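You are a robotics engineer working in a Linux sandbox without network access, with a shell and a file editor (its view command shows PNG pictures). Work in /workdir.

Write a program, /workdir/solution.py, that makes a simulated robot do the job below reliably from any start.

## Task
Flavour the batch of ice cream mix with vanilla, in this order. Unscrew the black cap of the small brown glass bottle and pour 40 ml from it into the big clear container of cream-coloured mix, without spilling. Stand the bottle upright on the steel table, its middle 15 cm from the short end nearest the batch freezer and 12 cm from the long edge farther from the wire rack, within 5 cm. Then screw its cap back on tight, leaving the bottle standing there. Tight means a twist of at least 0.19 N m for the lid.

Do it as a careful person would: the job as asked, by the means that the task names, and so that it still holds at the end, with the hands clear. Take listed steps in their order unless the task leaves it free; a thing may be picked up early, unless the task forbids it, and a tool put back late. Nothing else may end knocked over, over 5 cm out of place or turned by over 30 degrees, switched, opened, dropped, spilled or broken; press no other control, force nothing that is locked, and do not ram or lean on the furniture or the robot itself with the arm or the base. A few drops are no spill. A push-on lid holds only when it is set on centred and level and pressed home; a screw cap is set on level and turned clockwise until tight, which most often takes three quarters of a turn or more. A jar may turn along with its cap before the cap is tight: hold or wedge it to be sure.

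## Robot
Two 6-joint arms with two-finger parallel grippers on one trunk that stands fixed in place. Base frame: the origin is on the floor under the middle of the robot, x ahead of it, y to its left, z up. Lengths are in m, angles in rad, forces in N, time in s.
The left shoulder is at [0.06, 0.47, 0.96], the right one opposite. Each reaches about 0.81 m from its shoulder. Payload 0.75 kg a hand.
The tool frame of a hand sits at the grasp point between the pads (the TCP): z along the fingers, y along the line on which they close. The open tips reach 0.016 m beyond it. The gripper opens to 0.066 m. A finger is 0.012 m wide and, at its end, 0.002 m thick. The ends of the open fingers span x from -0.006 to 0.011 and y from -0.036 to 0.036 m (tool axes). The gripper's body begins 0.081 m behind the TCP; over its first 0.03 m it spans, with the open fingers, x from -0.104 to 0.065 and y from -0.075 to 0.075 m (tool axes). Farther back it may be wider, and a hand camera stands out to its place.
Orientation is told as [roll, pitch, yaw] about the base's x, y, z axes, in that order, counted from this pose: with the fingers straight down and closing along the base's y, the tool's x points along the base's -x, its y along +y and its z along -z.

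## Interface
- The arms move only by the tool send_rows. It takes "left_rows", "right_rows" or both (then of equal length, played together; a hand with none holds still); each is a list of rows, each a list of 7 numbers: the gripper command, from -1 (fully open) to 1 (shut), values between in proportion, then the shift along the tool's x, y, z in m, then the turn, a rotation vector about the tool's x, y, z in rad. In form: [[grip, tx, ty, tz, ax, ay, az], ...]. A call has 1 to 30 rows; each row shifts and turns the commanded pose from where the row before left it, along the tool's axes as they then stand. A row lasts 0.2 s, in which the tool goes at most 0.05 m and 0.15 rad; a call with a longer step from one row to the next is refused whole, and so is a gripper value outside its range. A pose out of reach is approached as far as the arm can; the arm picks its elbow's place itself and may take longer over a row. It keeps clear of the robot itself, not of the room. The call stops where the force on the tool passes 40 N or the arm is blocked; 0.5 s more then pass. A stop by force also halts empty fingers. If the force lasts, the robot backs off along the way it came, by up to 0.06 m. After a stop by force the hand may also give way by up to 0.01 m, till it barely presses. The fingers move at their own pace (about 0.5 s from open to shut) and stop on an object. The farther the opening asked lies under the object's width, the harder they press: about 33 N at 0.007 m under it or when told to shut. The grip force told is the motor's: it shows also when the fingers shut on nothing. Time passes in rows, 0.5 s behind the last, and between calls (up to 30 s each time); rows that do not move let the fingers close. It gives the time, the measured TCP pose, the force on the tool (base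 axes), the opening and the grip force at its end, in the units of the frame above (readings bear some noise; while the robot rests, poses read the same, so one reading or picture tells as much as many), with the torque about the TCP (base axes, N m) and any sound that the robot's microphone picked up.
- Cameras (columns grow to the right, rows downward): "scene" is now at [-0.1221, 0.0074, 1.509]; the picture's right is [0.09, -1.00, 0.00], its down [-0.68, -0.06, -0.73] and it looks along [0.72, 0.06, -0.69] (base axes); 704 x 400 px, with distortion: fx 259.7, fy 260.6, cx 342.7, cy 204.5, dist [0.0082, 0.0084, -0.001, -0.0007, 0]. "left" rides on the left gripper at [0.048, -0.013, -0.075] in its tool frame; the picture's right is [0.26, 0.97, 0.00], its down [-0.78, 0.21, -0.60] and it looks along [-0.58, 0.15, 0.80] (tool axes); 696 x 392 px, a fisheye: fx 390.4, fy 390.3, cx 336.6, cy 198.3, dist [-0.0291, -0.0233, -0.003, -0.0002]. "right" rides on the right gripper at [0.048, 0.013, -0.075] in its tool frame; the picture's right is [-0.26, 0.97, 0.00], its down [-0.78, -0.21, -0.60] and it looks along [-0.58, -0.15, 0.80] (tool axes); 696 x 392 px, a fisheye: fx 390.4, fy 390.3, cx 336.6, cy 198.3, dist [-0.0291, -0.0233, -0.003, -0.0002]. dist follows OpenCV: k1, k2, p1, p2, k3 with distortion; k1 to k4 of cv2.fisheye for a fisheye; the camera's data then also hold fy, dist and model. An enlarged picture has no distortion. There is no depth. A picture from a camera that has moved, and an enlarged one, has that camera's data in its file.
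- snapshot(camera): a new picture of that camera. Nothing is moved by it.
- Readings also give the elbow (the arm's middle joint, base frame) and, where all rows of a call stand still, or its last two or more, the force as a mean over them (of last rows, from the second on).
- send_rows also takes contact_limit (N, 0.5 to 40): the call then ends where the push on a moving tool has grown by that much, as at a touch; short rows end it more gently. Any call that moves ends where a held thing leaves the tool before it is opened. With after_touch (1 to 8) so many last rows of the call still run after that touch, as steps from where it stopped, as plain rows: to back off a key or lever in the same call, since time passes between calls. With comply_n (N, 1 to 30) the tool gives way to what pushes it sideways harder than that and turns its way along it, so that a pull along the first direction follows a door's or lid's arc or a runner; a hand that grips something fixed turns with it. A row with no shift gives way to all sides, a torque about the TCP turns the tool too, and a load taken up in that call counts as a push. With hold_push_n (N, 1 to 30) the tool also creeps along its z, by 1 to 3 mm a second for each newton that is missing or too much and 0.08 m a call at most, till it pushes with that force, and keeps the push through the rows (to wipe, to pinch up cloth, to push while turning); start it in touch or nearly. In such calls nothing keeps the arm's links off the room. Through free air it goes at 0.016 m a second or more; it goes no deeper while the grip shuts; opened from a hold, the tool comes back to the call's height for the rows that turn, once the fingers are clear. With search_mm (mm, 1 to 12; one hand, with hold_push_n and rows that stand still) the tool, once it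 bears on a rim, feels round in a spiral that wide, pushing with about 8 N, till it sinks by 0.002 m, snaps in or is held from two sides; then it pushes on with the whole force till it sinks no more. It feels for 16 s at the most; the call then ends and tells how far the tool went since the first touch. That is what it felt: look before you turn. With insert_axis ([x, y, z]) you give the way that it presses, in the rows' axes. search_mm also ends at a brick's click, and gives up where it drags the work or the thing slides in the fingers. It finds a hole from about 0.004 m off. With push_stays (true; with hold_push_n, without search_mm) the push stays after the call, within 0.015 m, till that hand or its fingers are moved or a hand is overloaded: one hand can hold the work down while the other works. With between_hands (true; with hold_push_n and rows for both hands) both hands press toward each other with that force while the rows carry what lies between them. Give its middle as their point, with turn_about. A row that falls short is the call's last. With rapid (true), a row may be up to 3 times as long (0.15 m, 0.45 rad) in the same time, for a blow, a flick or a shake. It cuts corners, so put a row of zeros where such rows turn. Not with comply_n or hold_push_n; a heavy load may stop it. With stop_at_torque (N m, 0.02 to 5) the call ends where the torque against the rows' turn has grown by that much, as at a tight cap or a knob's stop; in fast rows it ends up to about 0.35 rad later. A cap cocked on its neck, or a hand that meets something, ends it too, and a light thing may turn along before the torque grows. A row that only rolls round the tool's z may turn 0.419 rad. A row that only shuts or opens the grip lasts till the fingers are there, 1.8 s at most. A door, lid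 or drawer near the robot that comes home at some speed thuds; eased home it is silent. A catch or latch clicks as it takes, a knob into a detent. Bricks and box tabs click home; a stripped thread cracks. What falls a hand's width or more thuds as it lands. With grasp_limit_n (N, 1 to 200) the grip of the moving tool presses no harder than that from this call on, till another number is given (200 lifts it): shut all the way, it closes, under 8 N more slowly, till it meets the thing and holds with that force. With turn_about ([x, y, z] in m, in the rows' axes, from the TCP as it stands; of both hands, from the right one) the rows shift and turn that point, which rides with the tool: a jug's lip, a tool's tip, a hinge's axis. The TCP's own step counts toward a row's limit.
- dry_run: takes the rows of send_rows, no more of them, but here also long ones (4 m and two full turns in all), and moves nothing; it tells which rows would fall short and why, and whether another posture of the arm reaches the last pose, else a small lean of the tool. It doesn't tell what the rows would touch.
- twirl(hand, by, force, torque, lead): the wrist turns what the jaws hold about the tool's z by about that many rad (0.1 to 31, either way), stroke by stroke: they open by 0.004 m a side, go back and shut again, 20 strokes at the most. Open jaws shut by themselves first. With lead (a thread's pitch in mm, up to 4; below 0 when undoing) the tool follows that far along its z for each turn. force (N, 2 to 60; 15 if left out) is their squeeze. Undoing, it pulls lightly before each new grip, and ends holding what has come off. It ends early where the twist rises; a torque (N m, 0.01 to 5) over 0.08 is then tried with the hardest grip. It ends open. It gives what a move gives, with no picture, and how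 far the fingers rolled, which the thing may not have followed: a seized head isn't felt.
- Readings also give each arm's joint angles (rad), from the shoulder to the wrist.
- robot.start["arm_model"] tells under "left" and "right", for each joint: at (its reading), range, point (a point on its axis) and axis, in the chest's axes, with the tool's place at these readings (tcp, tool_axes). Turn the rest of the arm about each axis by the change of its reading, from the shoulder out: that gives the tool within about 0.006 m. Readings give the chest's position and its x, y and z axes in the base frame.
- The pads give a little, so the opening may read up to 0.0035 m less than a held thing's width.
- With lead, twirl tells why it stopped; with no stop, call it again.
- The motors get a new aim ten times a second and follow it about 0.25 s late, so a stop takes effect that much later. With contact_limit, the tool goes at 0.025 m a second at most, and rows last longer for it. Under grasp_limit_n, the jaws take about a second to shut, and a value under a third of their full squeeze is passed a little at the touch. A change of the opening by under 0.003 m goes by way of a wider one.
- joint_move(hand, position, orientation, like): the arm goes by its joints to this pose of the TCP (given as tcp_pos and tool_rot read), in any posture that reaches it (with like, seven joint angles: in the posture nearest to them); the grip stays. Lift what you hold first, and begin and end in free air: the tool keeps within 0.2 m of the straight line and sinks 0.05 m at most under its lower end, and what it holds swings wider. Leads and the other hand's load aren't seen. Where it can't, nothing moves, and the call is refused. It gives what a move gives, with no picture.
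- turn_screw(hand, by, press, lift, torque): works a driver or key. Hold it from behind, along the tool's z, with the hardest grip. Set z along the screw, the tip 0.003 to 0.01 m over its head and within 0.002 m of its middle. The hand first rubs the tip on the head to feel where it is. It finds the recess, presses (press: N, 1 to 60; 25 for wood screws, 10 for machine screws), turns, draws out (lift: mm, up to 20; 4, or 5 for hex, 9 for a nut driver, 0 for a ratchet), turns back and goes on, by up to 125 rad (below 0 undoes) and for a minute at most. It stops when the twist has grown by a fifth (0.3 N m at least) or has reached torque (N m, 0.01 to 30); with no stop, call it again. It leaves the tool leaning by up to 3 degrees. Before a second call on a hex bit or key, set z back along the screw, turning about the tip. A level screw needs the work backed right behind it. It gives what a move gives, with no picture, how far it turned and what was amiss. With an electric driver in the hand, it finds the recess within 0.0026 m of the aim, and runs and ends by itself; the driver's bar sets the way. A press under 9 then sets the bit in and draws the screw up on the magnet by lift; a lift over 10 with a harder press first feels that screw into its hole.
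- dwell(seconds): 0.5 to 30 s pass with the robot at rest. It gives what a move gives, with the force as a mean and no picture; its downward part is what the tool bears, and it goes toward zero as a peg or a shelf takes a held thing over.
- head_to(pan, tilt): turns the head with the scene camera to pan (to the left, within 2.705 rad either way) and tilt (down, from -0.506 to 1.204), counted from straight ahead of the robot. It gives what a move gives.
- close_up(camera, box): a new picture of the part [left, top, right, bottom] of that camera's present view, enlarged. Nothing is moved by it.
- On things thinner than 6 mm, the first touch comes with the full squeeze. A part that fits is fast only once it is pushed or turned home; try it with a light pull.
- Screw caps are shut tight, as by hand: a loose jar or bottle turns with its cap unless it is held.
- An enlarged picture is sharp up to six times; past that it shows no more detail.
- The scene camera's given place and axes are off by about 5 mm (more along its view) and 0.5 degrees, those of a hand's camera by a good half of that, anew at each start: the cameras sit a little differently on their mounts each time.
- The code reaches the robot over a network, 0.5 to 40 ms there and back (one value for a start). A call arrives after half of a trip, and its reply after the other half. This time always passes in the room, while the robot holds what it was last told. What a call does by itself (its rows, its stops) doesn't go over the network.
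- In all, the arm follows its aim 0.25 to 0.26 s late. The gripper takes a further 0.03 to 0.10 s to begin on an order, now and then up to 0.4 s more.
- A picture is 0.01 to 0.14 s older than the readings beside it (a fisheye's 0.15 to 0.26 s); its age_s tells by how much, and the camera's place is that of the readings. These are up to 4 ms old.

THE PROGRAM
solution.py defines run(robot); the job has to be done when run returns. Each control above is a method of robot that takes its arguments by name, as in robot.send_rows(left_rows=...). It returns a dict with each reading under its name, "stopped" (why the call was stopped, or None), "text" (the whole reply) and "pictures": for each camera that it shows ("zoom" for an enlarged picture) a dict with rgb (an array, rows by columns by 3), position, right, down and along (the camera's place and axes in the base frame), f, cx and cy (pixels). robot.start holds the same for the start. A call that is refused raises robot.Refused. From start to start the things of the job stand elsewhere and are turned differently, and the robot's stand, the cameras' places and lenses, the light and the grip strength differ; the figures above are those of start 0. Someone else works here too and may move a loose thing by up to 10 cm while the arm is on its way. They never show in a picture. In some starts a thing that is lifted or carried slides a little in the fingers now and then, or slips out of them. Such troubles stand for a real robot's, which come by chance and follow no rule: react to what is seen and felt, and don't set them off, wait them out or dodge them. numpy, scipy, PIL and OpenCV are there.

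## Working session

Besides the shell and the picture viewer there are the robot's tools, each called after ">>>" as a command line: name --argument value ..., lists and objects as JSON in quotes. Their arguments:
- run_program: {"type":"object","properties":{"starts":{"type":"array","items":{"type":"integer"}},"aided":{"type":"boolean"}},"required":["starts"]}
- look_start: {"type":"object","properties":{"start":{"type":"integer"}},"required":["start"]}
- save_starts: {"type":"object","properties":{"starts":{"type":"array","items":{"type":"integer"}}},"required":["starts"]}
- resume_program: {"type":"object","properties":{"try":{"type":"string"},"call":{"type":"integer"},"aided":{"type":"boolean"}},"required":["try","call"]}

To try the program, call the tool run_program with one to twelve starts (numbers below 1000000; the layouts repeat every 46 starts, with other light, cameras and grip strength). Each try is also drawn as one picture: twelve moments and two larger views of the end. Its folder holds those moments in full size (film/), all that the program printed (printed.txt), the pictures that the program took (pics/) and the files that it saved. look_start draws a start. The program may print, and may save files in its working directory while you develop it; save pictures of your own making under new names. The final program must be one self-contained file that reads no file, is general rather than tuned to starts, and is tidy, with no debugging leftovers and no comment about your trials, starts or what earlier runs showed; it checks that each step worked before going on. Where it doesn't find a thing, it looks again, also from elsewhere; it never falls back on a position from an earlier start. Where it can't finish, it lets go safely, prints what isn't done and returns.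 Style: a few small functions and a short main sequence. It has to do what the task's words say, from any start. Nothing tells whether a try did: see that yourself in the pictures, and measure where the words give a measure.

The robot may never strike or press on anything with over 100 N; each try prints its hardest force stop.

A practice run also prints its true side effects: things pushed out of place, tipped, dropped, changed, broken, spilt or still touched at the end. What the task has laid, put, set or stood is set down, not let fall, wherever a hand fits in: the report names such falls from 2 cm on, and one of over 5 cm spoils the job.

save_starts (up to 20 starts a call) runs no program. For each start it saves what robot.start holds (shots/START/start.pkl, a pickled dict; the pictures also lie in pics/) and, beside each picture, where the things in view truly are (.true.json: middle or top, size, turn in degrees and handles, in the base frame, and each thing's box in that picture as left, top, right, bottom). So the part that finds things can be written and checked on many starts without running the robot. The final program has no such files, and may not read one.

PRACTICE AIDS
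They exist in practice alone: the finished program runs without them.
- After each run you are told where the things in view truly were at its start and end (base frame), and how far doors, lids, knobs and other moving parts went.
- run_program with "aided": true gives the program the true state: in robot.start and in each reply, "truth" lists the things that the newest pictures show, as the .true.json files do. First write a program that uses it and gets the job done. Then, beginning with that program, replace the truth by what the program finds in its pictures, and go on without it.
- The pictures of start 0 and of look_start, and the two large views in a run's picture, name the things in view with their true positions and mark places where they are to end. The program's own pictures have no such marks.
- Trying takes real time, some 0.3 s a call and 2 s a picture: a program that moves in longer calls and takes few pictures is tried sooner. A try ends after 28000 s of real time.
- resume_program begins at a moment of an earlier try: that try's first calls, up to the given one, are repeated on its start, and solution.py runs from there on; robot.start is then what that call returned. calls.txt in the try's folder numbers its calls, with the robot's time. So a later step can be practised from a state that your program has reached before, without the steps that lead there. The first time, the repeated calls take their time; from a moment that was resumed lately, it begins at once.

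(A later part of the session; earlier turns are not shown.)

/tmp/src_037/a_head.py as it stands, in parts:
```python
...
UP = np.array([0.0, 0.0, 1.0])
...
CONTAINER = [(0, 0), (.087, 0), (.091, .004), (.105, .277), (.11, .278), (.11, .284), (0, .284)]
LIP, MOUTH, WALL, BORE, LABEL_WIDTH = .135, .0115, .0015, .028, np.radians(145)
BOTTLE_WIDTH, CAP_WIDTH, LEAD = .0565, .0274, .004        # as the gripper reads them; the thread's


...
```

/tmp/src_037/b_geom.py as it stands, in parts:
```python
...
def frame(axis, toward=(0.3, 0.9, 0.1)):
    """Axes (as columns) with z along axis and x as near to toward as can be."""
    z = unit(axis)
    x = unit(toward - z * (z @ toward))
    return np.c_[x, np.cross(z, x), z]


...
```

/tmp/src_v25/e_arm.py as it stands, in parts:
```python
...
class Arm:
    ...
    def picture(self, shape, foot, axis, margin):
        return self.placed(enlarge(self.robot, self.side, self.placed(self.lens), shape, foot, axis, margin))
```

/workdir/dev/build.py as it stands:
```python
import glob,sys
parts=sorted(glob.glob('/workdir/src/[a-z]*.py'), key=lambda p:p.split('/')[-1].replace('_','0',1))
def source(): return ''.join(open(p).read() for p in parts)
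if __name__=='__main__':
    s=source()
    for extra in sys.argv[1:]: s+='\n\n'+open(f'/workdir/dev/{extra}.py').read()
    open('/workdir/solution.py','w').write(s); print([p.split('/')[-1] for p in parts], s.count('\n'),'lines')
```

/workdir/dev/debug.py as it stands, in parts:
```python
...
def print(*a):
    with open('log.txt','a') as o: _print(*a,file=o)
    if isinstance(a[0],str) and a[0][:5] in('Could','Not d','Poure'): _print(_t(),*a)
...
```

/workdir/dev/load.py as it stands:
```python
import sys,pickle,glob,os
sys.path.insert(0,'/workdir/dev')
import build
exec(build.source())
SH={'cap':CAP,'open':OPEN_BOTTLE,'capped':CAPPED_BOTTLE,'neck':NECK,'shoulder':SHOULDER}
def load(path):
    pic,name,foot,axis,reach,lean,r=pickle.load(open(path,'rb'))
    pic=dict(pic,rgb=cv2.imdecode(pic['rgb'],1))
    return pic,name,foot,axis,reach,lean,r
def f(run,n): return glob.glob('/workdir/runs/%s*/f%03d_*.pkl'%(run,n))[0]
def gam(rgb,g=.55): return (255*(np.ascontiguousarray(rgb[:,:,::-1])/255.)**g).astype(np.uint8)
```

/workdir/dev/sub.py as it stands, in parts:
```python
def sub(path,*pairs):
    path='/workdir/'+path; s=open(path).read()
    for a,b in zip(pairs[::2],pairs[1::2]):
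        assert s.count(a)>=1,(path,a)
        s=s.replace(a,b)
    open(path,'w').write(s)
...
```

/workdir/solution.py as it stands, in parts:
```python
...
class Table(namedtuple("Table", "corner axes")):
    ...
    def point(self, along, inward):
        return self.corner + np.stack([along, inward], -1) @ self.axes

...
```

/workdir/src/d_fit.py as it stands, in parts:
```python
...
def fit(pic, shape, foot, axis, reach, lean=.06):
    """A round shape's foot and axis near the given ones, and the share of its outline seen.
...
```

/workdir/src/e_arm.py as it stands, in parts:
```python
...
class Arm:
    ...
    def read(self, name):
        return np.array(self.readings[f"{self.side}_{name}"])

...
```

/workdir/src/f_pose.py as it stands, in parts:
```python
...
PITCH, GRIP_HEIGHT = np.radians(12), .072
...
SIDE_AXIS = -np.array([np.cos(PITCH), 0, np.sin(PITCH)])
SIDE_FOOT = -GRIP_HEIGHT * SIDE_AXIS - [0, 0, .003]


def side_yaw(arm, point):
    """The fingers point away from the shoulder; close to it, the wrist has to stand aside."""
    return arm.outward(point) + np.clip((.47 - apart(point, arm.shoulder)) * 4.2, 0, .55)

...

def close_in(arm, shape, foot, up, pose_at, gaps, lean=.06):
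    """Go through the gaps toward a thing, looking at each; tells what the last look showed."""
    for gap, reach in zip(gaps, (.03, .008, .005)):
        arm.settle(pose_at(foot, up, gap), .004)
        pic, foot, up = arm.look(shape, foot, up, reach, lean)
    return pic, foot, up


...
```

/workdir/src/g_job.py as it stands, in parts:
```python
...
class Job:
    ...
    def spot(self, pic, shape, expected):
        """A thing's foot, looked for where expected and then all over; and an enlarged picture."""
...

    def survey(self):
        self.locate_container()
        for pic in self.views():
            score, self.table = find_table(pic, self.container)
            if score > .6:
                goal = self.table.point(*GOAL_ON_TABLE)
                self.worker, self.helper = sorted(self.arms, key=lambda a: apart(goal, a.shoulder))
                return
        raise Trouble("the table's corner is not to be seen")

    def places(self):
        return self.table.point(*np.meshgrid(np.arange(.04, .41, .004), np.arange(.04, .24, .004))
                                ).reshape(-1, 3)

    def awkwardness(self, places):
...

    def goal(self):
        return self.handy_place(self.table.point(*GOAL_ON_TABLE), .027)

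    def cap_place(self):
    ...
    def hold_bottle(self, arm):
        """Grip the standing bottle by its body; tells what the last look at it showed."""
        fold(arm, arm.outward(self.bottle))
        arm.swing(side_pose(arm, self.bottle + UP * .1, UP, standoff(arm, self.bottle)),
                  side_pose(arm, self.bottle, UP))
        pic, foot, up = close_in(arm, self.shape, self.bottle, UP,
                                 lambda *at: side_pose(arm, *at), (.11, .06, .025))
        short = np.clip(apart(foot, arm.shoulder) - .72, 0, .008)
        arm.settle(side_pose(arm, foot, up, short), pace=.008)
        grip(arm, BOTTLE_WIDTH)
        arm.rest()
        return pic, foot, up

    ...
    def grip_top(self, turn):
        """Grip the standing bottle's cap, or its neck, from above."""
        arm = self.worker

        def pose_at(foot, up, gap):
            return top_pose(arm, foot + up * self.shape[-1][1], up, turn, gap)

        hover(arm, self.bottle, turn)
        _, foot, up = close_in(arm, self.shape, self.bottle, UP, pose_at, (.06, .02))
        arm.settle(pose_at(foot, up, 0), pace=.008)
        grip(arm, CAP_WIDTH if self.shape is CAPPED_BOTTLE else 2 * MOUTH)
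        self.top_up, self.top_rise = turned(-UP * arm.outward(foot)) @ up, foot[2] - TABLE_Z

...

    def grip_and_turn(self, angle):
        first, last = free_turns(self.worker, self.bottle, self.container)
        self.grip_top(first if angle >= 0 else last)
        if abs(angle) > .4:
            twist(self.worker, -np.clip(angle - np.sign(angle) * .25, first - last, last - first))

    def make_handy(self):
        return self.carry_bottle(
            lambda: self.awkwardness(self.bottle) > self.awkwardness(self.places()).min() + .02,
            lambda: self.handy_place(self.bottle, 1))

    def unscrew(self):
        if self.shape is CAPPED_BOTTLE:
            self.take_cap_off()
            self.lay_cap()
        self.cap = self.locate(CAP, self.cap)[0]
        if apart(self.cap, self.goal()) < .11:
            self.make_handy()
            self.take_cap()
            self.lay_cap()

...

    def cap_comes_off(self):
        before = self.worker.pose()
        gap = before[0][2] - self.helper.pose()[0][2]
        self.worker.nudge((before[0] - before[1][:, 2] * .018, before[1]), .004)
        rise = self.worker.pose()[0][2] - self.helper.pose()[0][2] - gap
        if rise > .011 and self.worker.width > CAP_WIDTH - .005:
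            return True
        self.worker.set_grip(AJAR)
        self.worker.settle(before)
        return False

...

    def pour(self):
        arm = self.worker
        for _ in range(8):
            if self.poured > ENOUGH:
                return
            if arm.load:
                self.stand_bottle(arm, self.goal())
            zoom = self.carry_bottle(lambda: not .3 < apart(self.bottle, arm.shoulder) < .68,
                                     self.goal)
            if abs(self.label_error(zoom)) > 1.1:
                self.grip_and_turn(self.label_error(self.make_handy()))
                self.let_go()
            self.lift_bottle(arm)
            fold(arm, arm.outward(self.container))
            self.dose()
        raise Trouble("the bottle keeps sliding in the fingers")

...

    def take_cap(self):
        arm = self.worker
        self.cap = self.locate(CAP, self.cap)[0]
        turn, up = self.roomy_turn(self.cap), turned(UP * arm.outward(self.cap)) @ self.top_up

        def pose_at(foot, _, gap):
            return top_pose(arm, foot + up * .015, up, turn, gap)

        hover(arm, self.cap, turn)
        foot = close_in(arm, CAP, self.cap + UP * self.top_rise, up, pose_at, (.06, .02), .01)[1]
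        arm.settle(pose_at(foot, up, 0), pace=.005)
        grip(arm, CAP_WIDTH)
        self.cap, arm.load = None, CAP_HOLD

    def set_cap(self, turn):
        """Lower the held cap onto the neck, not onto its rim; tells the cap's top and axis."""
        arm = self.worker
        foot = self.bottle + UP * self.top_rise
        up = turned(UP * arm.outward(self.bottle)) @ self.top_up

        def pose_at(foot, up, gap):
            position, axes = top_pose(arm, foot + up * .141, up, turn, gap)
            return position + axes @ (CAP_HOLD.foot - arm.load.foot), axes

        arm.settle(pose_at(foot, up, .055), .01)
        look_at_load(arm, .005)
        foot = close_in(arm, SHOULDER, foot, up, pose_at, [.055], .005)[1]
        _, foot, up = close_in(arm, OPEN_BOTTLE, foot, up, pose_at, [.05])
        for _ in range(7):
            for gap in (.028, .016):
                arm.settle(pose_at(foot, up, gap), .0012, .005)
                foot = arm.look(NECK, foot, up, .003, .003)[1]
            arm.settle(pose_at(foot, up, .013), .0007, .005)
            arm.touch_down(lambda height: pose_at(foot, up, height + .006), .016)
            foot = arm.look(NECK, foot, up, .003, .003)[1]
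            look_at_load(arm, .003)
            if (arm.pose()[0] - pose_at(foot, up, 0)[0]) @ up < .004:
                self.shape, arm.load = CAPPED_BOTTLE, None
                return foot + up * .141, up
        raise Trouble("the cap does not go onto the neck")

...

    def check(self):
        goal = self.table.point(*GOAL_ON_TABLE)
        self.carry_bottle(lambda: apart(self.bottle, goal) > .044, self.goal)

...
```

View /tmp/m.png

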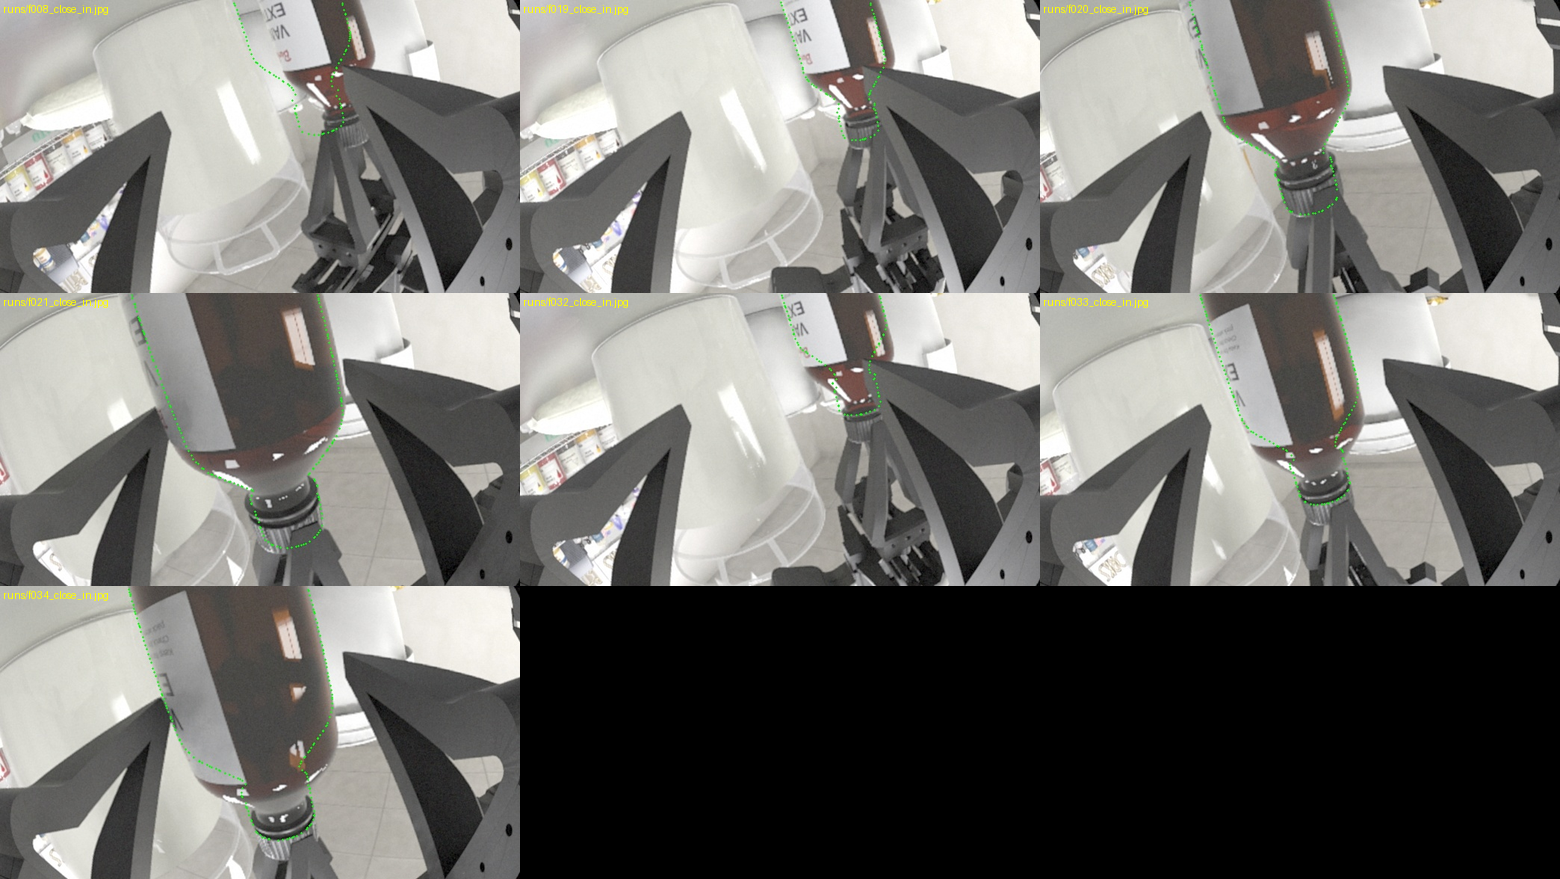

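```bash
cd /workdir; cat > /tmp/first.py <<'E'
exec(open('/workdir/dev/load.py').read())
import re,time
runs=sorted(glob.glob('/workdir/runs/03[4-9]_*'))[int(sys.argv[1])::2]
for run in runs:
    log=open(f'{run}/log.txt').read().split('\n'); side=False
    for l in log:
        if 'HOLD_BOTTLE' in l: side=True;got=[]
        m=re.search(r'fit (\d+) close_in (open|capped)',l)
        if m and side: got.append(int(m.group(1)))
        if ('set_grip' in l or 'Could' in l) and side and got:
            side=False
            D=[load(glob.glob(f'{run}/f{n:03d}_*.pkl')[0]) for n in got]
            pic,name,foot,axis,reach,lean,r=D[0]; last=D[-1][-1]
            v=frame(UP,(foot-pic['position']))
            out=[]
            for R in ((.05,.05,.03),):
                n=fit(pic,SH[name],foot,axis,R,lean); out.append('new q%.2f d %s'%(n[2],((n[0]-r[0])@v*1e3).round()))
            print(run[-11:],got[0],name[0],'off',((r[0]-foot)@v*1e3).round(),'q',[round(d[-1][2],2) for d in D],'last',((last[0]-r[0])@v*1e3).round(),*out,flush=True)
E
python3 /tmp/first.py 0 > /tmp/f0.txt & python3 /tmp/first.py 1 > /tmp/f1.txt; wait; sort /tmp/f0.txt /tmp/f1.txt
```

```text
/034_start3 10 c off [ 0. 23. -9.] q [0.76, 0.83, 0.84] last [-1. -4.  5.] new q0.80 d [-3. -1.  0.]
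/034_start3 15 o off [-2. -5. 14.] q [0.96, 0.93, 1.0] last [ 1.  1. -2.] new q0.96 d [-0.  0. -0.]
/034_start3 33 o off [ 9. 22. -7.] q [0.83, 0.91, 0.89] last [-8. -4.  3.] new q0.84 d [-2.  0. -0.]
/034_start3 8 c off [ -0. -16.   1.] q [0.73, 0.69] last [1. 1. 2.] new q0.76 d [-1. -1.  1.]
/034_start4 14 o off [4. 0. 8.] q [0.96, 0.96, 0.94] last [-2. -0. -3.] new q0.98 d [-0. -0.  0.]
/034_start4 2 c off [ 4. -0.  8.] q [0.91, 0.9, 0.79] last [ 0.  0. -2.] new q0.93 d [ 1. -0. -0.]
/034_start4 32 o off [ 6. -6.  3.] q [0.95, 0.96, 0.86] last [-1.  1.  0.] new q0.93 d [-0. -0. -0.]
/034_start4 9 c off [ 7. -5.  4.] q [0.85, 0.75, 0.77] last [0. 2. 1.] new q0.85 d [1. 0. 0.]
/034_start7 31 o off [ 9.  7. 11.] q [0.88, 0.84, 0.85] last [-1. -2. -2.] new q0.88 d [-0. -0. -0.]
/034_start7 4 c off [ 6.  7. 10.] q [0.86, 0.8, 0.85] last [ 2. -2. -1.] new q0.88 d [ 1. -0. -0.]
/034_start7 9 o off [16. 19. -9.] q [0.94, 0.8, 0.94] last [-14.   1.   3.] new q0.91 d [1. 0. 0.]
/034_start8 25 o off [ 6. -1. 11.] q [0.96, 0.93, 0.91] last [-2. -1. -3.] new q0.97 d [-0.  0. -0.]
/034_start8 4 c off [ 1. -1.  9.] q [0.83, 0.86, 0.81] last [ 3. -2. -2.] new q0.89 d [ 0. -0. -0.]
/034_start8 9 o off [-2. 13. 15.] q [0.97, 0.94, 0.93] last [ 0. -0. -5.] new q0.98 d [ 0. -0.  0.]
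/036_start9 13 c off [ 1. 12.  2.] q [0.78, 0.78, 0.82] last [ 0. -1.  0.] new q0.78 d [2. 0. 0.]
/036_start9 18 o off [-11.  11.   9.] q [0.83, 0.9, 0.83] last [ 3. -2. -1.] new q0.83 d [-0.  0.  0.]
/036_start9 2 c off [ 3. 11.  2.] q [0.92, 0.88, 0.82] last [ 0. -2. -1.] new q0.88 d [ 0. -0. -0.]
/036_start9 36 o off [ 2. 10.  2.] q [0.85, 0.88, 0.86] last [ 1. -2. -0.] new q0.86 d [-0. -0. -0.]
034_start11 14 o off [ 1.  1. -1.] q [0.96, 0.9, 0.89] last [ 1. -1.  1.] new q0.96 d [ 0. -0. -0.]
034_start11 2 c off [ 3.  1. -1.] q [0.94, 0.9, 0.8] last [-1. -0.  1.] new q0.94 d [-0.  0. -0.]
034_start11 29 o off [-3.  7.  9.] q [0.97, 0.97, 0.92] last [-1. -1. -2.] new q0.97 d [-0. -0.  0.]
034_start11 38 o off [-4.  7.  9.] q [0.97, 0.94, 0.89] last [-0. -2. -2.] new q0.96 d [0. 0. 0.]
034_start11 47 o off [-3.  8.  9.] q [0.94, 0.95, 0.94] last [-0. -1. -2.] new q0.95 d [-0.  0.  0.]
034_start11 56 o off [-3.  7. 10.] q [0.96, 0.95, 0.91] last [-1. -2. -2.] new q0.96 d [-1. -0. -0.]
034_start11 65 o off [-3.  7. 10.] q [0.95, 0.96, 0.91] last [-1. -1. -3.] new q0.95 d [0. 0. 0.]
034_start11 9 c off [-5.  4. 10.] q [0.89, 0.85, 0.9] last [-3. -1. -2.] new q0.90 d [-1.  0. -1.]
034_start13 14 o off [ 8. -2.  1.] q [0.96, 0.98, 0.96] last [-0. -0. -0.] new q0.98 d [-0.  0.  0.]
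034_start13 2 c off [10. 19.  4.] q [0.95, 0.87, 0.91] last [-5. -2. -1.] new q0.89 d [ 0. -0.  0.]
034_start13 34 o off [ 4. 15.  2.] q [0.81, 0.81, 0.73] last [-1. -3.  1.] new q0.82 d [-0.  0. -0.]
034_start13 9 c off [ 9. 19.  3.] q [0.78, 0.83, 0.62] last [-1. -3.  1.] new q0.78 d [-0. -0. -0.]
035_start14 2 c off [ 9.  9. -5.] q [0.87, 0.82, 0.77] last [-1.  3.  2.] new q0.88 d [0. 0. 0.]
035_start14 21 c off [13.  9. -4.] q [0.74, 0.76, 0.79] last [-8.  1. -0.] new q0.74 d [-1. -0. -0.]
035_start14 28 c off [ 8. 16.  9.] q [0.79, 0.78, 0.72] last [ 0. -2. -3.] new q0.71 d [-0. -0. -0.]
035_start14 33 o off [11. 11. -4.] q [0.96, 0.9, 0.87] last [-2.  3.  1.] new q0.96 d [-0. -0. -0.]
035_start14 51 o off [ 7. 23. 10.] q [0.89, 0.81, 0.76] last [-2. -3. -4.] new q0.89 d [0. 0. 0.]
035_start20 110 o off [-12.   8. -10.] q [0.91, 0.97, 0.87] last [-1. -1.  2.] new q0.92 d [-1.  0.  0.]
035_start20 14 o off [  5. -31.   3.] q [0.92, 0.96, 0.96] last [-3.  8. -4.] new q0.91 d [-0.  0.  0.]
035_start20 2 c off [  7. -24.  -5.] q [0.9, 0.89, 0.82] last [-6.  4.  1.] new q0.90 d [-0.  0. -0.]
035_start20 30 o off [-13.   9. -10.] q [0.98, 0.97, 0.83] last [ 1. -1.  2.] new q0.97 d [-0. -0. -0.]
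035_start20 50 o off [-14.   8. -10.] q [0.98, 0.95, 0.89] last [ 1. -1.  2.] new q0.98 d [-0.  0.  0.]
035_start20 68 o off [-14.   8. -10.] q [0.98, 0.96, 0.86] last [ 1. -1.  2.] new q0.98 d [-1. -0. -0.]
035_start20 9 c off [-3.  4. -7.] q [0.87, 0.83, 0.89] last [6. 2. 2.] new q0.85 d [1. 1. 0.]
035_start20 92 o off [-13.   9. -10.] q [0.98, 0.95, 0.89] last [ 1. -1.  2.] new q0.98 d [-0. -0.  0.]
035_start21 29 o off [  3. -12.   5.] q [0.85, 0.87, 0.93] last [-2.  3. -1.] new q0.83 d [-0. -0. -0.]
035_start21 4 c off [ -1. -12.   4.] q [0.87, 0.85, 0.89] last [ 2.  4. -0.] new q0.88 d [-0.  0.  0.]
035_start21 69 o off [  3. -12.   5.] q [0.86, 0.89, 0.92] last [-2.  3. -1.] new q0.88 d [ 0.  0. -0.]
035_start21 9 o off [10. -4.  9.] q [0.92, 0.94, 0.92] last [-8. -2. -4.] new q0.89 d [-9. -1. -1.]
035_start29 14 o off [ 8. -7. -4.] q [0.95, 0.94, 0.98] last [-0. -0.  2.] new q0.93 d [-0.  0. -0.]
035_start29 2 c off [10. -7. -4.] q [0.94, 0.97, 0.89] last [-2.  1.  2.] new q0.93 d [ 0.  0. -0.]
035_start29 32 o off [ 3. 14.  2.] q [0.89, 0.95, 0.91] last [-5.  1. -2.] new q0.95 d [-6.  1. -1.]
035_start29 9 c off [-3. 14.  1.] q [0.87, 0.82, 0.85] last [-0. -1. -0.] new q0.80 d [-1. -0.  0.]
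035_start31 101 c off [ -0. -18.  14.] q [0.94, 0.95, 0.9] last [-3.  2. -4.] new q0.92 d [ 0. -0.  0.]
035_start31 106 o off [ 3. -3.  7.] q [0.96, 0.87, 0.91] last [-1.  1. -3.] new q0.96 d [ 0. -0.  0.]
035_start31 125 c off [ 4. -0.  7.] q [0.83, 0.89, 0.87] last [-2.  0. -3.] new q0.84 d [-1. -0. -0.]
035_start31 14 o off [ 3. -3.  7.] q [0.89, 0.96, 0.93] last [-1.  1. -3.] new q0.92 d [ 0.  0. -0.]
035_start31 141 c off [ -1. -18.  14.] q [0.92, 0.83, 0.87] last [-1.  2. -4.] new q0.94 d [-0. -0.  0.]
035_start31 146 o off [ 3. -3.  7.] q [0.94, 0.92, 0.95] last [-0.  1. -3.] new q0.95 d [ 0.  0. -0.]
035_start31 174 c off [ 4. -1.  7.] q [0.89, 0.88, 0.86] last [-2.  0. -2.] new q0.96 d [-1.  0. -0.]
035_start31 18 o off [-0. -3.  6.] q [0.91, 0.86, 0.96] last [ 2.  2. -2.] new q0.91 d [-0. -0. -0.]
035_start31 181 c off [ -2. -16.  13.] q [0.93, 0.86, 0.89] last [-2.  2. -5.] new q0.94 d [ 0. -0. -0.]
035_start31 186 o off [ 2. -2.  7.] q [0.94, 0.89, 0.94] last [-0.  1. -2.] new q0.95 d [ 0.  0. -0.]
035_start31 2 c off [ 3. -2.  5.] q [0.84, 0.93, 0.77] last [-3. -0. -2.] new q0.89 d [-2. -0. -0.]
035_start31 205 c off [ 3. -0.  7.] q [0.87, 0.83, 0.82] last [-2.  1. -3.] new q0.88 d [-1.  0. -0.]
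035_start31 212 c off [  1. -15.  14.] q [0.94, 0.91, 0.91] last [-3.  2. -4.] new q0.93 d [ 1. -0.  0.]
035_start31 217 o off [ 4. -3.  7.] q [0.89, 0.98, 0.95] last [-1.  1. -3.] new q0.92 d [ 0. -0. -0.]
035_start31 59 c off [-1.  0.  6.] q [0.99, 0.95, 0.89] last [-0.  1. -2.] new q1.00 d [ 0. -0. -0.]
035_start31 66 c off [  0. -17.  14.] q [0.91, 0.87, 0.84] last [-2.  1. -5.] new q0.93 d [-0.  0. -0.]
035_start31 71 o off [ 2. -2.  6.] q [0.92, 0.9, 0.92] last [ 0.  1. -2.] new q0.95 d [-0. -0.  0.]
035_start31 9 c off [  2. -18.  15.] q [0.94, 0.87, 0.92] last [-3.  1. -4.] new q0.89 d [-0.  0.  0.]
035_start31 94 c off [ 3. -0.  7.] q [0.86, 0.84, 0.84] last [-2.  1. -2.] new q0.86 d [-0.  0. -0.]
035_start33 2 c off [ 1. 17.  9.] q [0.99, 0.99, 0.88] last [-4. -6. -2.] new q0.99 d [-0. -0. -0.]
035_start33 20 c off [-1. 17.  8.] q [1.0, 1.0, 0.87] last [-3. -5. -1.] new q1.00 d [-0. -0. -0.]
035_start33 27 c off [ 7. 17. 11.] q [0.78, 0.78, 0.68] last [ 1. -6.  1.] new q0.80 d [-1.  0. -0.]
035_start33 34 o off [-14.  26.   7.] q [0.91, 0.98, 0.91] last [ 4. -2. -1.] new q0.90 d [ 0. -0.  0.]
035_start33 54 o off [-5. 17. 10.] q [0.78, 0.77, 0.71] last [ 2. -5.  0.] new q0.77 d [ 0.  0. -0.]
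036_start10 13 c off [-3. 27. -5.] q [0.81, 0.78, 0.73] last [ 4. -6.  2.] new q0.80 d [0. 0. 0.]
036_start10 18 o off [ 6. 26. -4.] q [0.93, 0.95, 0.87] last [-4. -8.  5.] new q0.93 d [-0.  0.  0.]
036_start10 2 c off [-5. 23. -5.] q [0.95, 0.97, 0.92] last [ 1. -7.  4.] new q0.95 d [0. 0. 0.]
036_start10 25 o off [ 6. 26. -4.] q [0.95, 0.94, 0.93] last [-7. -9.  5.] new q0.96 d [1. 0. 0.]
036_start10 41 o off [ 2. 28. -4.] q [1.0, 0.81, 0.73] last [ 0. -7.  0.] new q0.98 d [-0.  0. -0.]
036_start15 13 o off [-9. 26. -3.] q [0.95, 0.97, 0.86] last [ 1. -2.  1.] new q0.95 d [-0.  0. -0.]
036_start15 33 o off [-10. -14.   8.] q [1.0, 0.98, 0.9] last [-1.  0. -3.] new q0.99 d [0. 0. 0.]
036_start15 8 c off [ -7. -14.   9.] q [0.93, 0.9, 0.88] last [-1.  0. -2.] new q0.93 d [-0.  0. -0.]
036_start16 13 o off [ 2. -7. -4.] q [0.98, 0.98, 0.87] last [-1.  2.  1.] new q0.98 d [-0. -0. -0.]
036_start16 39 o off [-15.  -0.  -9.] q [0.88, 0.91, 0.86] last [-1.  1.  1.] new q0.91 d [-1. -0. -0.]
036_start16 8 c off [-10.  -1.  -9.] q [0.85, 0.9, 0.83] last [1. 1. 3.] new q0.87 d [-0.  0. -0.]
036_start18 13 c off [  2. -15.  18.] q [0.75, 0.73, 0.68] last [-6. -0. -6.] new q0.74 d [ 0. -0.  0.]
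036_start18 18 o off [ 1. 13.  4.] q [0.99, 0.97, 0.95] last [ 0. -0. -2.] new q0.98 d [-0.  0. -0.]
036_start18 2 c off [-0. 12.  4.] q [1.0, 0.97, 0.88] last [-1. -0. -1.] new q0.99 d [ 0.  0. -0.]
036_start18 36 o off [  2. -15.  17.] q [0.86, 0.78, 0.77] last [-6.  2. -4.] new q0.85 d [ 0. -0.  0.]
036_start26 2 c off [-5.  2. -2.] q [0.97, 0.96, 0.86] last [ 0. -1.  1.] new q0.98 d [-0. -0.  0.]
036_start26 20 c off [ 8. 12. -8.] q [0.87, 0.84, 0.86] last [-6. -1.  2.] new q0.89 d [ 0.  0. -0.]
036_start26 25 o off [-6.  2. -0.] q [0.95, 0.96, 0.92] last [ 2. -0. -0.] new q0.97 d [-0. -0.  0.]
036_start26 43 o off [  1.  16. -10.] q [0.98, 0.95, 0.87] last [-0. -2.  3.] new q1.00 d [ 0. -0.  0.]
036_start26 9 c off [-5.  2. -2.] q [0.96, 0.95, 0.86] last [-0. -0.  0.] new q0.96 d [-0. -0.  0.]
037_start77 13 c off [ -2. -26.  12.] q [0.91, 0.84, 0.83] last [-2.  1. -4.] new q0.90 d [ 0.  0. -0.]
037_start77 19 o off [-5.  0.  7.] q [0.96, 0.91, 0.91] last [ 1.  1. -2.] new q0.96 d [ 0.  0. -0.]
037_start77 2 c off [-9. -1.  4.] q [0.89, 0.85, 0.78] last [-0.  0. -1.] new q0.90 d [-0. -0. -0.]
037_start77 54 c off [-5. -4.  7.] q [0.97, 0.98, 0.92] last [-3.  0. -3.] new q0.97 d [ 0.  0. -0.]
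037_start77 74 c off [  3. -23.  14.] q [0.87, 0.78, 0.82] last [-0.  1. -4.] new q0.88 d [-0.  0. -0.]
038_start12 13 o off [ -5. -13.  12.] q [0.92, 0.94, 0.94] last [-1.  2. -4.] new q0.92 d [ 0. -0. -0.]
038_start12 34 o off [  4. -17.  -7.] q [0.89, 0.89, 0.87] last [-3.  4.  2.] new q0.90 d [ 0.  0. -0.]
038_start12 8 c off [  1. -18.  -8.] q [0.81, 0.77, 0.88] last [-1.  4.  3.] new q0.83 d [ 0. -0. -0.]
038_start17 13 c off [ 4. 10. 20.] q [0.9, 0.89, 0.83] last [-1. -4. -2.] new q0.90 d [0. 0. 0.]
038_start17 18 o off [ 3. -5.  0.] q [0.96, 0.93, 0.87] last [ 1.  0. -1.] new q0.96 d [ 0. -0. -0.]
038_start17 2 c off [ 6. -5.  0.] q [0.83, 0.84, 0.8] last [ 0. -0.  0.] new q0.88 d [-0.  0.  0.]
038_start17 25 o off [ 4. -5. -0.] q [0.99, 0.96, 0.88] last [ 0.  1. -1.] new q0.98 d [-0.  0. -0.]
038_start17 46 o off [ 1. 12. 19.] q [0.92, 0.96, 0.93] last [-1. -5. -2.] new q0.92 d [ 0. -0. -0.]
038_start19 14 o off [ 2. -2. -7.] q [0.99, 0.97, 0.92] last [ 2. -1.  4.] new q0.99 d [-0.  0. -0.]
038_start19 34 o off [ 10. -17.   4.] q [0.98, 0.91, 0.91] last [ 1.  7. -2.] new q0.98 d [-0.  0. -0.]
038_start19 8 c off [ 13. -23.   5.] q [0.9, 0.88, 0.82] last [-2.  6. -1.] new q0.90 d [ 0. -0. -0.]
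038_start22 13 c off [ 2. -8.  4.] q [0.69, 0.67, 0.62] last [-6.  2. -1.] new q0.71 d [ 3. -1.  2.]
038_start22 18 o off [  6. -30. -14.] q [0.99, 0.97, 0.96] last [1. 5. 5.] new q0.98 d [ 0.  0. -0.]
038_start22 2 c off [  5. -31. -14.] q [0.98, 0.96, 0.91] last [-1.  7.  5.] new q0.98 d [-0. -0. -0.]
038_start22 35 o off [-1. -8.  2.] q [0.86, 0.83, 0.74] last [-3.  3. -1.] new q0.86 d [ 1. -0.  0.]
038_start23 13 o off [ 21.  28. -24.] q [0.46, 0.92, 0.94] last [-12.  -8.   6.] new q0.97 d [ -2.  -1. -12.]
038_start23 30 o off [ -8. -11.   1.] q [0.88, 0.92, 0.95] last [1. 2. 0.] new q0.88 d [1. 0. 0.]
038_start23 8 c off [-11. -12.   4.] q [0.81, 0.74, 0.85] last [2. 1. 1.] new q0.82 d [ 0. -0. -0.]
038_start24 13 o off [6. 9. 3.] q [0.99, 0.97, 0.93] last [-5. -0. -2.] new q0.99 d [-0. -0.  0.]
038_start24 31 o off [-8. -9. 10.] q [0.99, 0.92, 0.92] last [-2. -0. -3.] new q0.99 d [-0.  0. -0.]
038_start24 8 c off [ -6. -11.  10.] q [0.89, 0.93, 0.83] last [-0. -2. -2.] new q0.90 d [-0.  0. -0.]
039_start25 13 o off [12. -6.  3.] q [0.92, 0.89, 0.84] last [-7.  1. -0.] new q0.91 d [ 0. -0. -0.]
039_start25 26 o off [10. -8.  0.] q [0.91, 0.93, 0.74] last [-4.  1.  1.] new q0.92 d [ 0. -0.  0.]
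039_start25 38 o off [-5. -6.  1.] q [0.9, 0.88, 0.84] last [-1. -0. -1.] new q0.89 d [-1. -0. -0.]
039_start25 8 c off [-7. -7. -0.] q [0.78, 0.81, 0.81] last [0. 1. 0.] new q0.79 d [ 0. -0. -0.]
039_start27 13 c off [ -3. -24.   9.] q [0.89, 0.82, 0.73] last [ 1.  3. -2.] new q0.90 d [-1.  0.  0.]
039_start27 18 o off [-2. 32. -4.] q [0.94, 0.99, 0.93] last [ 1. -5.  1.] new q0.97 d [0. 0. 0.]
039_start27 2 c off [-1. 33. -5.] q [0.73, 0.83, 0.8] last [-0. -6.  2.] new q0.73 d [-0. -0.  0.]
039_start27 36 o off [ -4. -26.   7.] q [0.98, 0.93, 0.89] last [ 0.  4. -2.] new q0.98 d [-0.  0. -0.]
039_start28 19 c off [14. 38. 16.] q [0.53, 0.64, 0.47] last [-6. -5.  2.] new q0.66 d [-20.  -2.  -4.]
039_start28 32 c off [-3. 38. -6.] q [0.46, 0.59, 0.66] last [ 2. -5.  1.] new q0.59 d [ 0. -0. 19.]
039_start28 37 o off [ 7. 21. -9.] q [0.84, 0.9, 0.93] last [-8. -5.  4.] new q0.85 d [ 0.  0. -0.]
039_start28 55 o off [-3. 34. 14.] q [0.81, 0.85, 0.86] last [ 2. -4. -4.] new q0.81 d [0. 0. 0.]
039_start28 8 c off [-15.  25.  -2.] q [0.27] last [0. 0. 0.] new q0.64 d [ 7. 12. 16.]
039_start30 13 c off [-1.  4.  1.] q [0.82, 0.85, 0.83] last [-2. -1. -2.] new q0.82 d [-0.  0. -0.]
039_start30 18 o off [-1. -8. -3.] q [0.99, 0.97, 0.91] last [2. 2. 1.] new q1.00 d [ 0. -0.  0.]
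039_start30 2 c off [ 1. -8. -5.] q [0.96, 0.94, 0.82] last [1. 2. 2.] new q0.96 d [-0.  0. -0.]
039_start30 32 o off [ -1. -11.  -0.] q [0.98, 0.96, 0.93] last [ 2.  3. -1.] new q0.98 d [ 0. -0. -0.]
039_start30 43 o off [  0. -10.  -1.] q [0.99, 0.94, 0.91] last [ 1.  3. -0.] new q0.99 d [ 0.  0. -0.]
039_start30 55 o off [-2.  3. -1.] q [0.99, 0.96, 0.84] last [-2. -2. -2.] new q0.99 d [0. 0. 0.]
039_start32 13 c off [17. -3. 20.] q [0.76, 0.77, 0.81] last [-9.  5. -7.] new q0.74 d [ 1. -0.  0.]
039_start32 18 o off [  5. -11.  11.] q [1.0, 0.95, 0.87] last [-6.  3. -6.] new q1.00 d [-0.  0. -0.]
039_start32 2 c off [  4. -10.   9.] q [0.95, 0.91, 0.84] last [-1.  2. -3.] new q0.96 d [ 0. -0.  0.]
039_start32 27 o off [  5. -14.   4.] q [0.98, 0.97, 0.92] last [-3.  3. -1.] new q0.98 d [ 0.  0. -0.]
039_start32 44 o off [ 8. -6. 14.] q [0.86, 0.83, 0.82] last [-2.  4. -4.] new q0.86 d [ 1. -0.  0.]
```

```bash
cd /workdir; cat > /tmp/first2.py <<'E'
exec(open('/workdir/dev/load.py').read())
runs=sorted(glob.glob('/workdir/runs/03[6-9]_*'))[int(sys.argv[1])::2]
for run in runs:
    for p in sorted(glob.glob(run+'/f*_close_in.pkl')+glob.glob(run+'/f*_fit_from_above.pkl')):
        pic,name,foot,axis,reach,lean,r=load(p)
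        if not np.isscalar(reach) or not isinstance(name,str): continue
        if reach==.03: R=.045
        elif reach==.008: R=.012
        else: continue
        n=fit(pic,SH[name],foot,axis,R,lean)
        print(run[-11:],p.split('/')[-1][:4],name,reach,'off %.0f'%np.abs((r[0]-foot)*1e3).max(),'q %.2f new %.2f'%(r[2],n[2]),'d %.1f'%(np.linalg.norm(n[0]-r[0])*1e3),((n[0]-r[0])*1e3).round(),flush=True)
E
python3 /tmp/first2.py 0 > /tmp/f0.txt & python3 /tmp/first2.py 1 > /tmp/f1.txt; wait; cat /tmp/f0.txt /tmp/f1.txt > /tmp/f.txt; wc -l /tmp/f.txt; awk '$12>2.5' /tmp/f.txt | sort; echo; for k in shoulder cap; do echo $k; awk -v k=$k '$3==k && $4==0.03 {print $6}' /tmp/f.txt | sort -n | tr '\n' ' '; echo; awk -v k=$k '$3==k && $4==0.03 {print $8}' /tmp/f.txt | sort -n | head -8| tr '\n' ' '; echo; done
```

```text
263 /tmp/f.txt
038_start19 f035 open 0.008 off 5 q 0.91 new 0.82 d 3.0 [ 1. -3.  1.]
038_start23 f013 open 0.03 off 31 q 0.46 new 0.97 d 11.9 [ -2.   0. -12.]
038_start23 f034 shoulder 0.03 off 21 q 0.97 new 0.00 d 68.2 [62. 13. 25.]
039_start28 f008 capped 0.03 off 29 q 0.27 new 0.64 d 21.3 [-7. 13. 16.]
039_start28 f019 capped 0.03 off 31 q 0.53 new 0.66 d 20.3 [ -8. -18.  -4.]
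039_start28 f020 capped 0.008 off 4 q 0.64 new 0.81 d 11.4 [ -2. -10.  -6.]
039_start28 f032 capped 0.03 off 34 q 0.46 new 0.62 d 19.6 [-0. -0. 20.]
039_start28 f033 capped 0.008 off 4 q 0.59 new 0.62 d 3.0 [-1. -3.  0.]

shoulder
0 0 0 0 1 1 1 1 1 1 1 1 1 1 1 1 1 2 2 2 2 3 3 3 4 4 4 4 5 5 6 7 7 8 8 8 9 9 9 9 10 10 10 10 10 10 12 13 13 13 14 14 14 14 15 16 17 21 
0.49 0.53 0.53 0.62 0.64 0.65 0.65 0.66 
cap
3 3 4 4 5 5 6 7 7 8 8 8 9 10 13 14 15 16 
0.82 0.84 0.85 0.86 0.86 0.86 0.86 0.87 
```

```bash
cd /workdir; python3 - <<'E'
exec(open('/workdir/dev/sub.py').read())
sub('src/f_pose.py',
'''def close_in(arm, shape, foot, up, pose_at, gaps, lean=.06):
    """Go through the gaps toward a thing, looking at each; tells what the last look showed."""
    for gap, reach in zip(gaps, (.03, .008, .005)):
''','''def close_in(arm, shape, foot, up, pose_at, stages, lean=.06):
    """Go toward a thing by stages, looking at each; tells what the last look showed."""
    for gap, reach in stages:
''',
'''SIDE_FOOT = -GRIP_HEIGHT * SIDE_AXIS - [0, 0, .003]
''','''SIDE_FOOT = -GRIP_HEIGHT * SIDE_AXIS - [0, 0, .003]

# The stages of an approach: the gap that is left, and how far off the thing may be found there.
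FROM_THE_SIDE = (.11, .045), (.06, .012), (.025, .005)
FROM_ABOVE = (.06, .03), (.02, .008)
''')
sub('src/g_job.py',
'''(.11, .06, .025))''','''FROM_THE_SIDE)''',
'''pose_at, (.06, .02))''','''pose_at, FROM_ABOVE)''',
'''pose_at, (.06, .02), .01)''','''pose_at, FROM_ABOVE, .01)''',
'''pose_at, [.055], .005)''','''pose_at, [(.055, .03)], .005)''',
'''pose_at, [.05])''','''pose_at, [(.05, .015)])''',
'''    def check(self):
''','''    def check(self):
        """Look that the capped bottle still stands at its place."""
''',
'''    def make_handy(self):
''','''    def make_handy(self):
        """Move the bottle to where both hands can work on it; returns its picture."""
''',
'''    def unscrew(self):
''','''    def unscrew(self):
        """Take the cap off, and see it lying on the table, clear of the bottle's goal."""
''',
'''    def cap_comes_off(self):
''','''    def cap_comes_off(self):
        """Pull lightly; where the cap does not follow, go back."""
''',
'''    def pour(self):
''','''    def pour(self):
        """Pour the dose; a bottle that has slid in the fingers is set down and gripped anew."""
''',
'''    def goal(self):
''','''    def goal(self):
        """The asked place, or one close by where the hands have more room."""
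''',
'''    def grip_and_turn(self, angle):
''','''    def grip_and_turn(self, angle):
        """Grip the bottle from above and turn it on the spot."""
''',
'''    def survey(self):
''','''    def survey(self):
        """Find the container and the table; the arm nearer to the goal becomes the worker."""
''',
'''    def take_cap(self):
''','''    def take_cap(self):
        """Pick the cap up from the table."""
''',
'''    def places(self):
        return self.table.point(*np.meshgrid(np.arange(.04, .41, .004), np.arange(.04, .24, .004))
                                ).reshape(-1, 3)
''','''    def places(self):
        along, inward = np.meshgrid(np.arange(.04, .41, .004), np.arange(.04, .24, .004))
        return self.table.point(along.ravel(), inward.ravel())
''')
sub('src/a_head.py',
'''LIP, MOUTH, WALL, BORE, LABEL_WIDTH = .135, .0115, .0015, .028, np.radians(145)
BOTTLE_WIDTH, CAP_WIDTH, LEAD = .0565, .0274, .004        # as the gripper reads them; the thread's
''','''
LIP, MOUTH = .135, .0115                    # the neck's height and radius
WALL, BORE = .0015, .028                    # the glass's thickness and inner radius
LABEL_WIDTH = np.radians(145)
BOTTLE_WIDTH, CAP_WIDTH = .0565, .0274      # as the gripper reads them
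LEAD = .004                                 # of the thread, for each turn
''')
E
awk 'length>100{print FILENAME": "FNR": "length}' src/*.py; python3 dev/build.py; python3 -c "
import ast,sys
s=open('/workdir/solution.py').read(); t=ast.parse(s)
import re
names=[n.name for n in ast.walk(t) if isinstance(n,(ast.FunctionDef,ast.ClassDef))]+[x.id for n in t.body if isinstance(n,ast.Assign) for tg in n.targets for x in ast.walk(tg) if isinstance(x,ast.Name)]
print([n for n in names if len(re.findall(r'\b'+n+r'\b',s))<2]); print(len(names))
exec(s)
"; grep -n "open(\|imwrite\|pickle\|truth" solution.py; cp solution.py /tmp/sol_040.py
```

```text
['a_head.py', 'b_geom.py', 'c_scene.py', 'd_fit.py', 'd2_bottle.py', 'e_arm.py', 'f_pose.py', 'g_job.py'] 1358 lines
[]
171
```

>>> run_program --starts '[46,51]'

```text
start 46: the program ran to its end; ended at 408 s after 317 calls; force stops 0; side effects: none; picture: runs/040_start46/film.png
truly, at the start (base frame, m): vanilla extract bottle middle [0.321, 0.051, 0.957], turned -145.0 degrees; clear mix container middle [0.545, -0.095, 1.032], turned 95.0 degrees; big white pail middle [0.45, 0.421, 1.007], turned -20.0 degrees; tall white ice cream tub middle [0.45, 0.421, 1.027], turned -90.0 degrees; white tasting spoon middle [0.471, 0.661, 0.951], turned -50.0 degrees; soap pump middle [0.479, 0.2, 1.066], slid to -0.0 (shut 0.0, open 0.013); white tasting spoon middle [0.48, 0.678, 0.946], turned -58.0 degrees; caramel-stained tasting spoon middle [0.491, 0.686, 0.943], turned -66.0 degrees; tub of tasting spoons middle [0.49, 0.688, 0.946], turned -90.0 degrees; lilac hand soap middle [0.475, 0.203, 0.965], turned 2.0 degrees; lid middle [0.321, 0.051, 1.021], turned -145.0 degrees; lid middle [0.745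, 0.528, 1.183], turned -80.0 degrees
truly, at the end (base frame, m): vanilla extract bottle middle [0.326, -0.098, 0.957], turned 165.0 degrees; clear mix container middle [0.545, -0.095, 1.032], turned 95.0 degrees; soap pump middle [0.479, 0.2, 1.066], slid to -0.0 (shut 0.0, open 0.013); big white pail middle [0.45, 0.421, 1.007], turned -20.0 degrees; tall white ice cream tub middle [0.45, 0.421, 1.027], turned -90.0 degrees; lid middle [0.745, 0.528, 1.183], turned -80.0 degrees; lid middle [0.326, -0.098, 1.021], turned -29.0 degrees; lilac hand soap middle [0.475, 0.203, 0.965], turned 2.0 degrees
truly, parts that move: soap pump slides from 0 (shut) to 13 (open) mm: -0 at the start, -0 to -0 on the way, -0 at the end
Poured 39 ml; the bottle stands at its place, its cap tight.

start 51: the program ran to its end; ended at 419 s after 335 calls; force stops 0; side effects: none; picture: runs/040_start51/film.png
truly, at the start (base frame, m): vanilla extract bottle middle [0.491, 0.037, 0.957], turned -3.0 degrees; clear mix container middle [0.633, -0.23, 1.032], turned 127.0 degrees
truly, at the end (base frame, m): vanilla extract bottle middle [0.409, -0.092, 0.957], turned 121.0 degrees; clear mix container middle [0.633, -0.23, 1.032], turned 127.0 degrees; prep table right end top [0.983, 0.12, 0.89], turned -135.0 degrees; lid middle [0.409, -0.092, 1.021], turned 157.0 degrees
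truly, parts that move: soap pump slides from 0 (shut) to 13 (open) mm: -0 at the start, -0 to -0 on the way, -0 at the end
Poured 41 ml; the bottle stands at its place, its cap tight.
```

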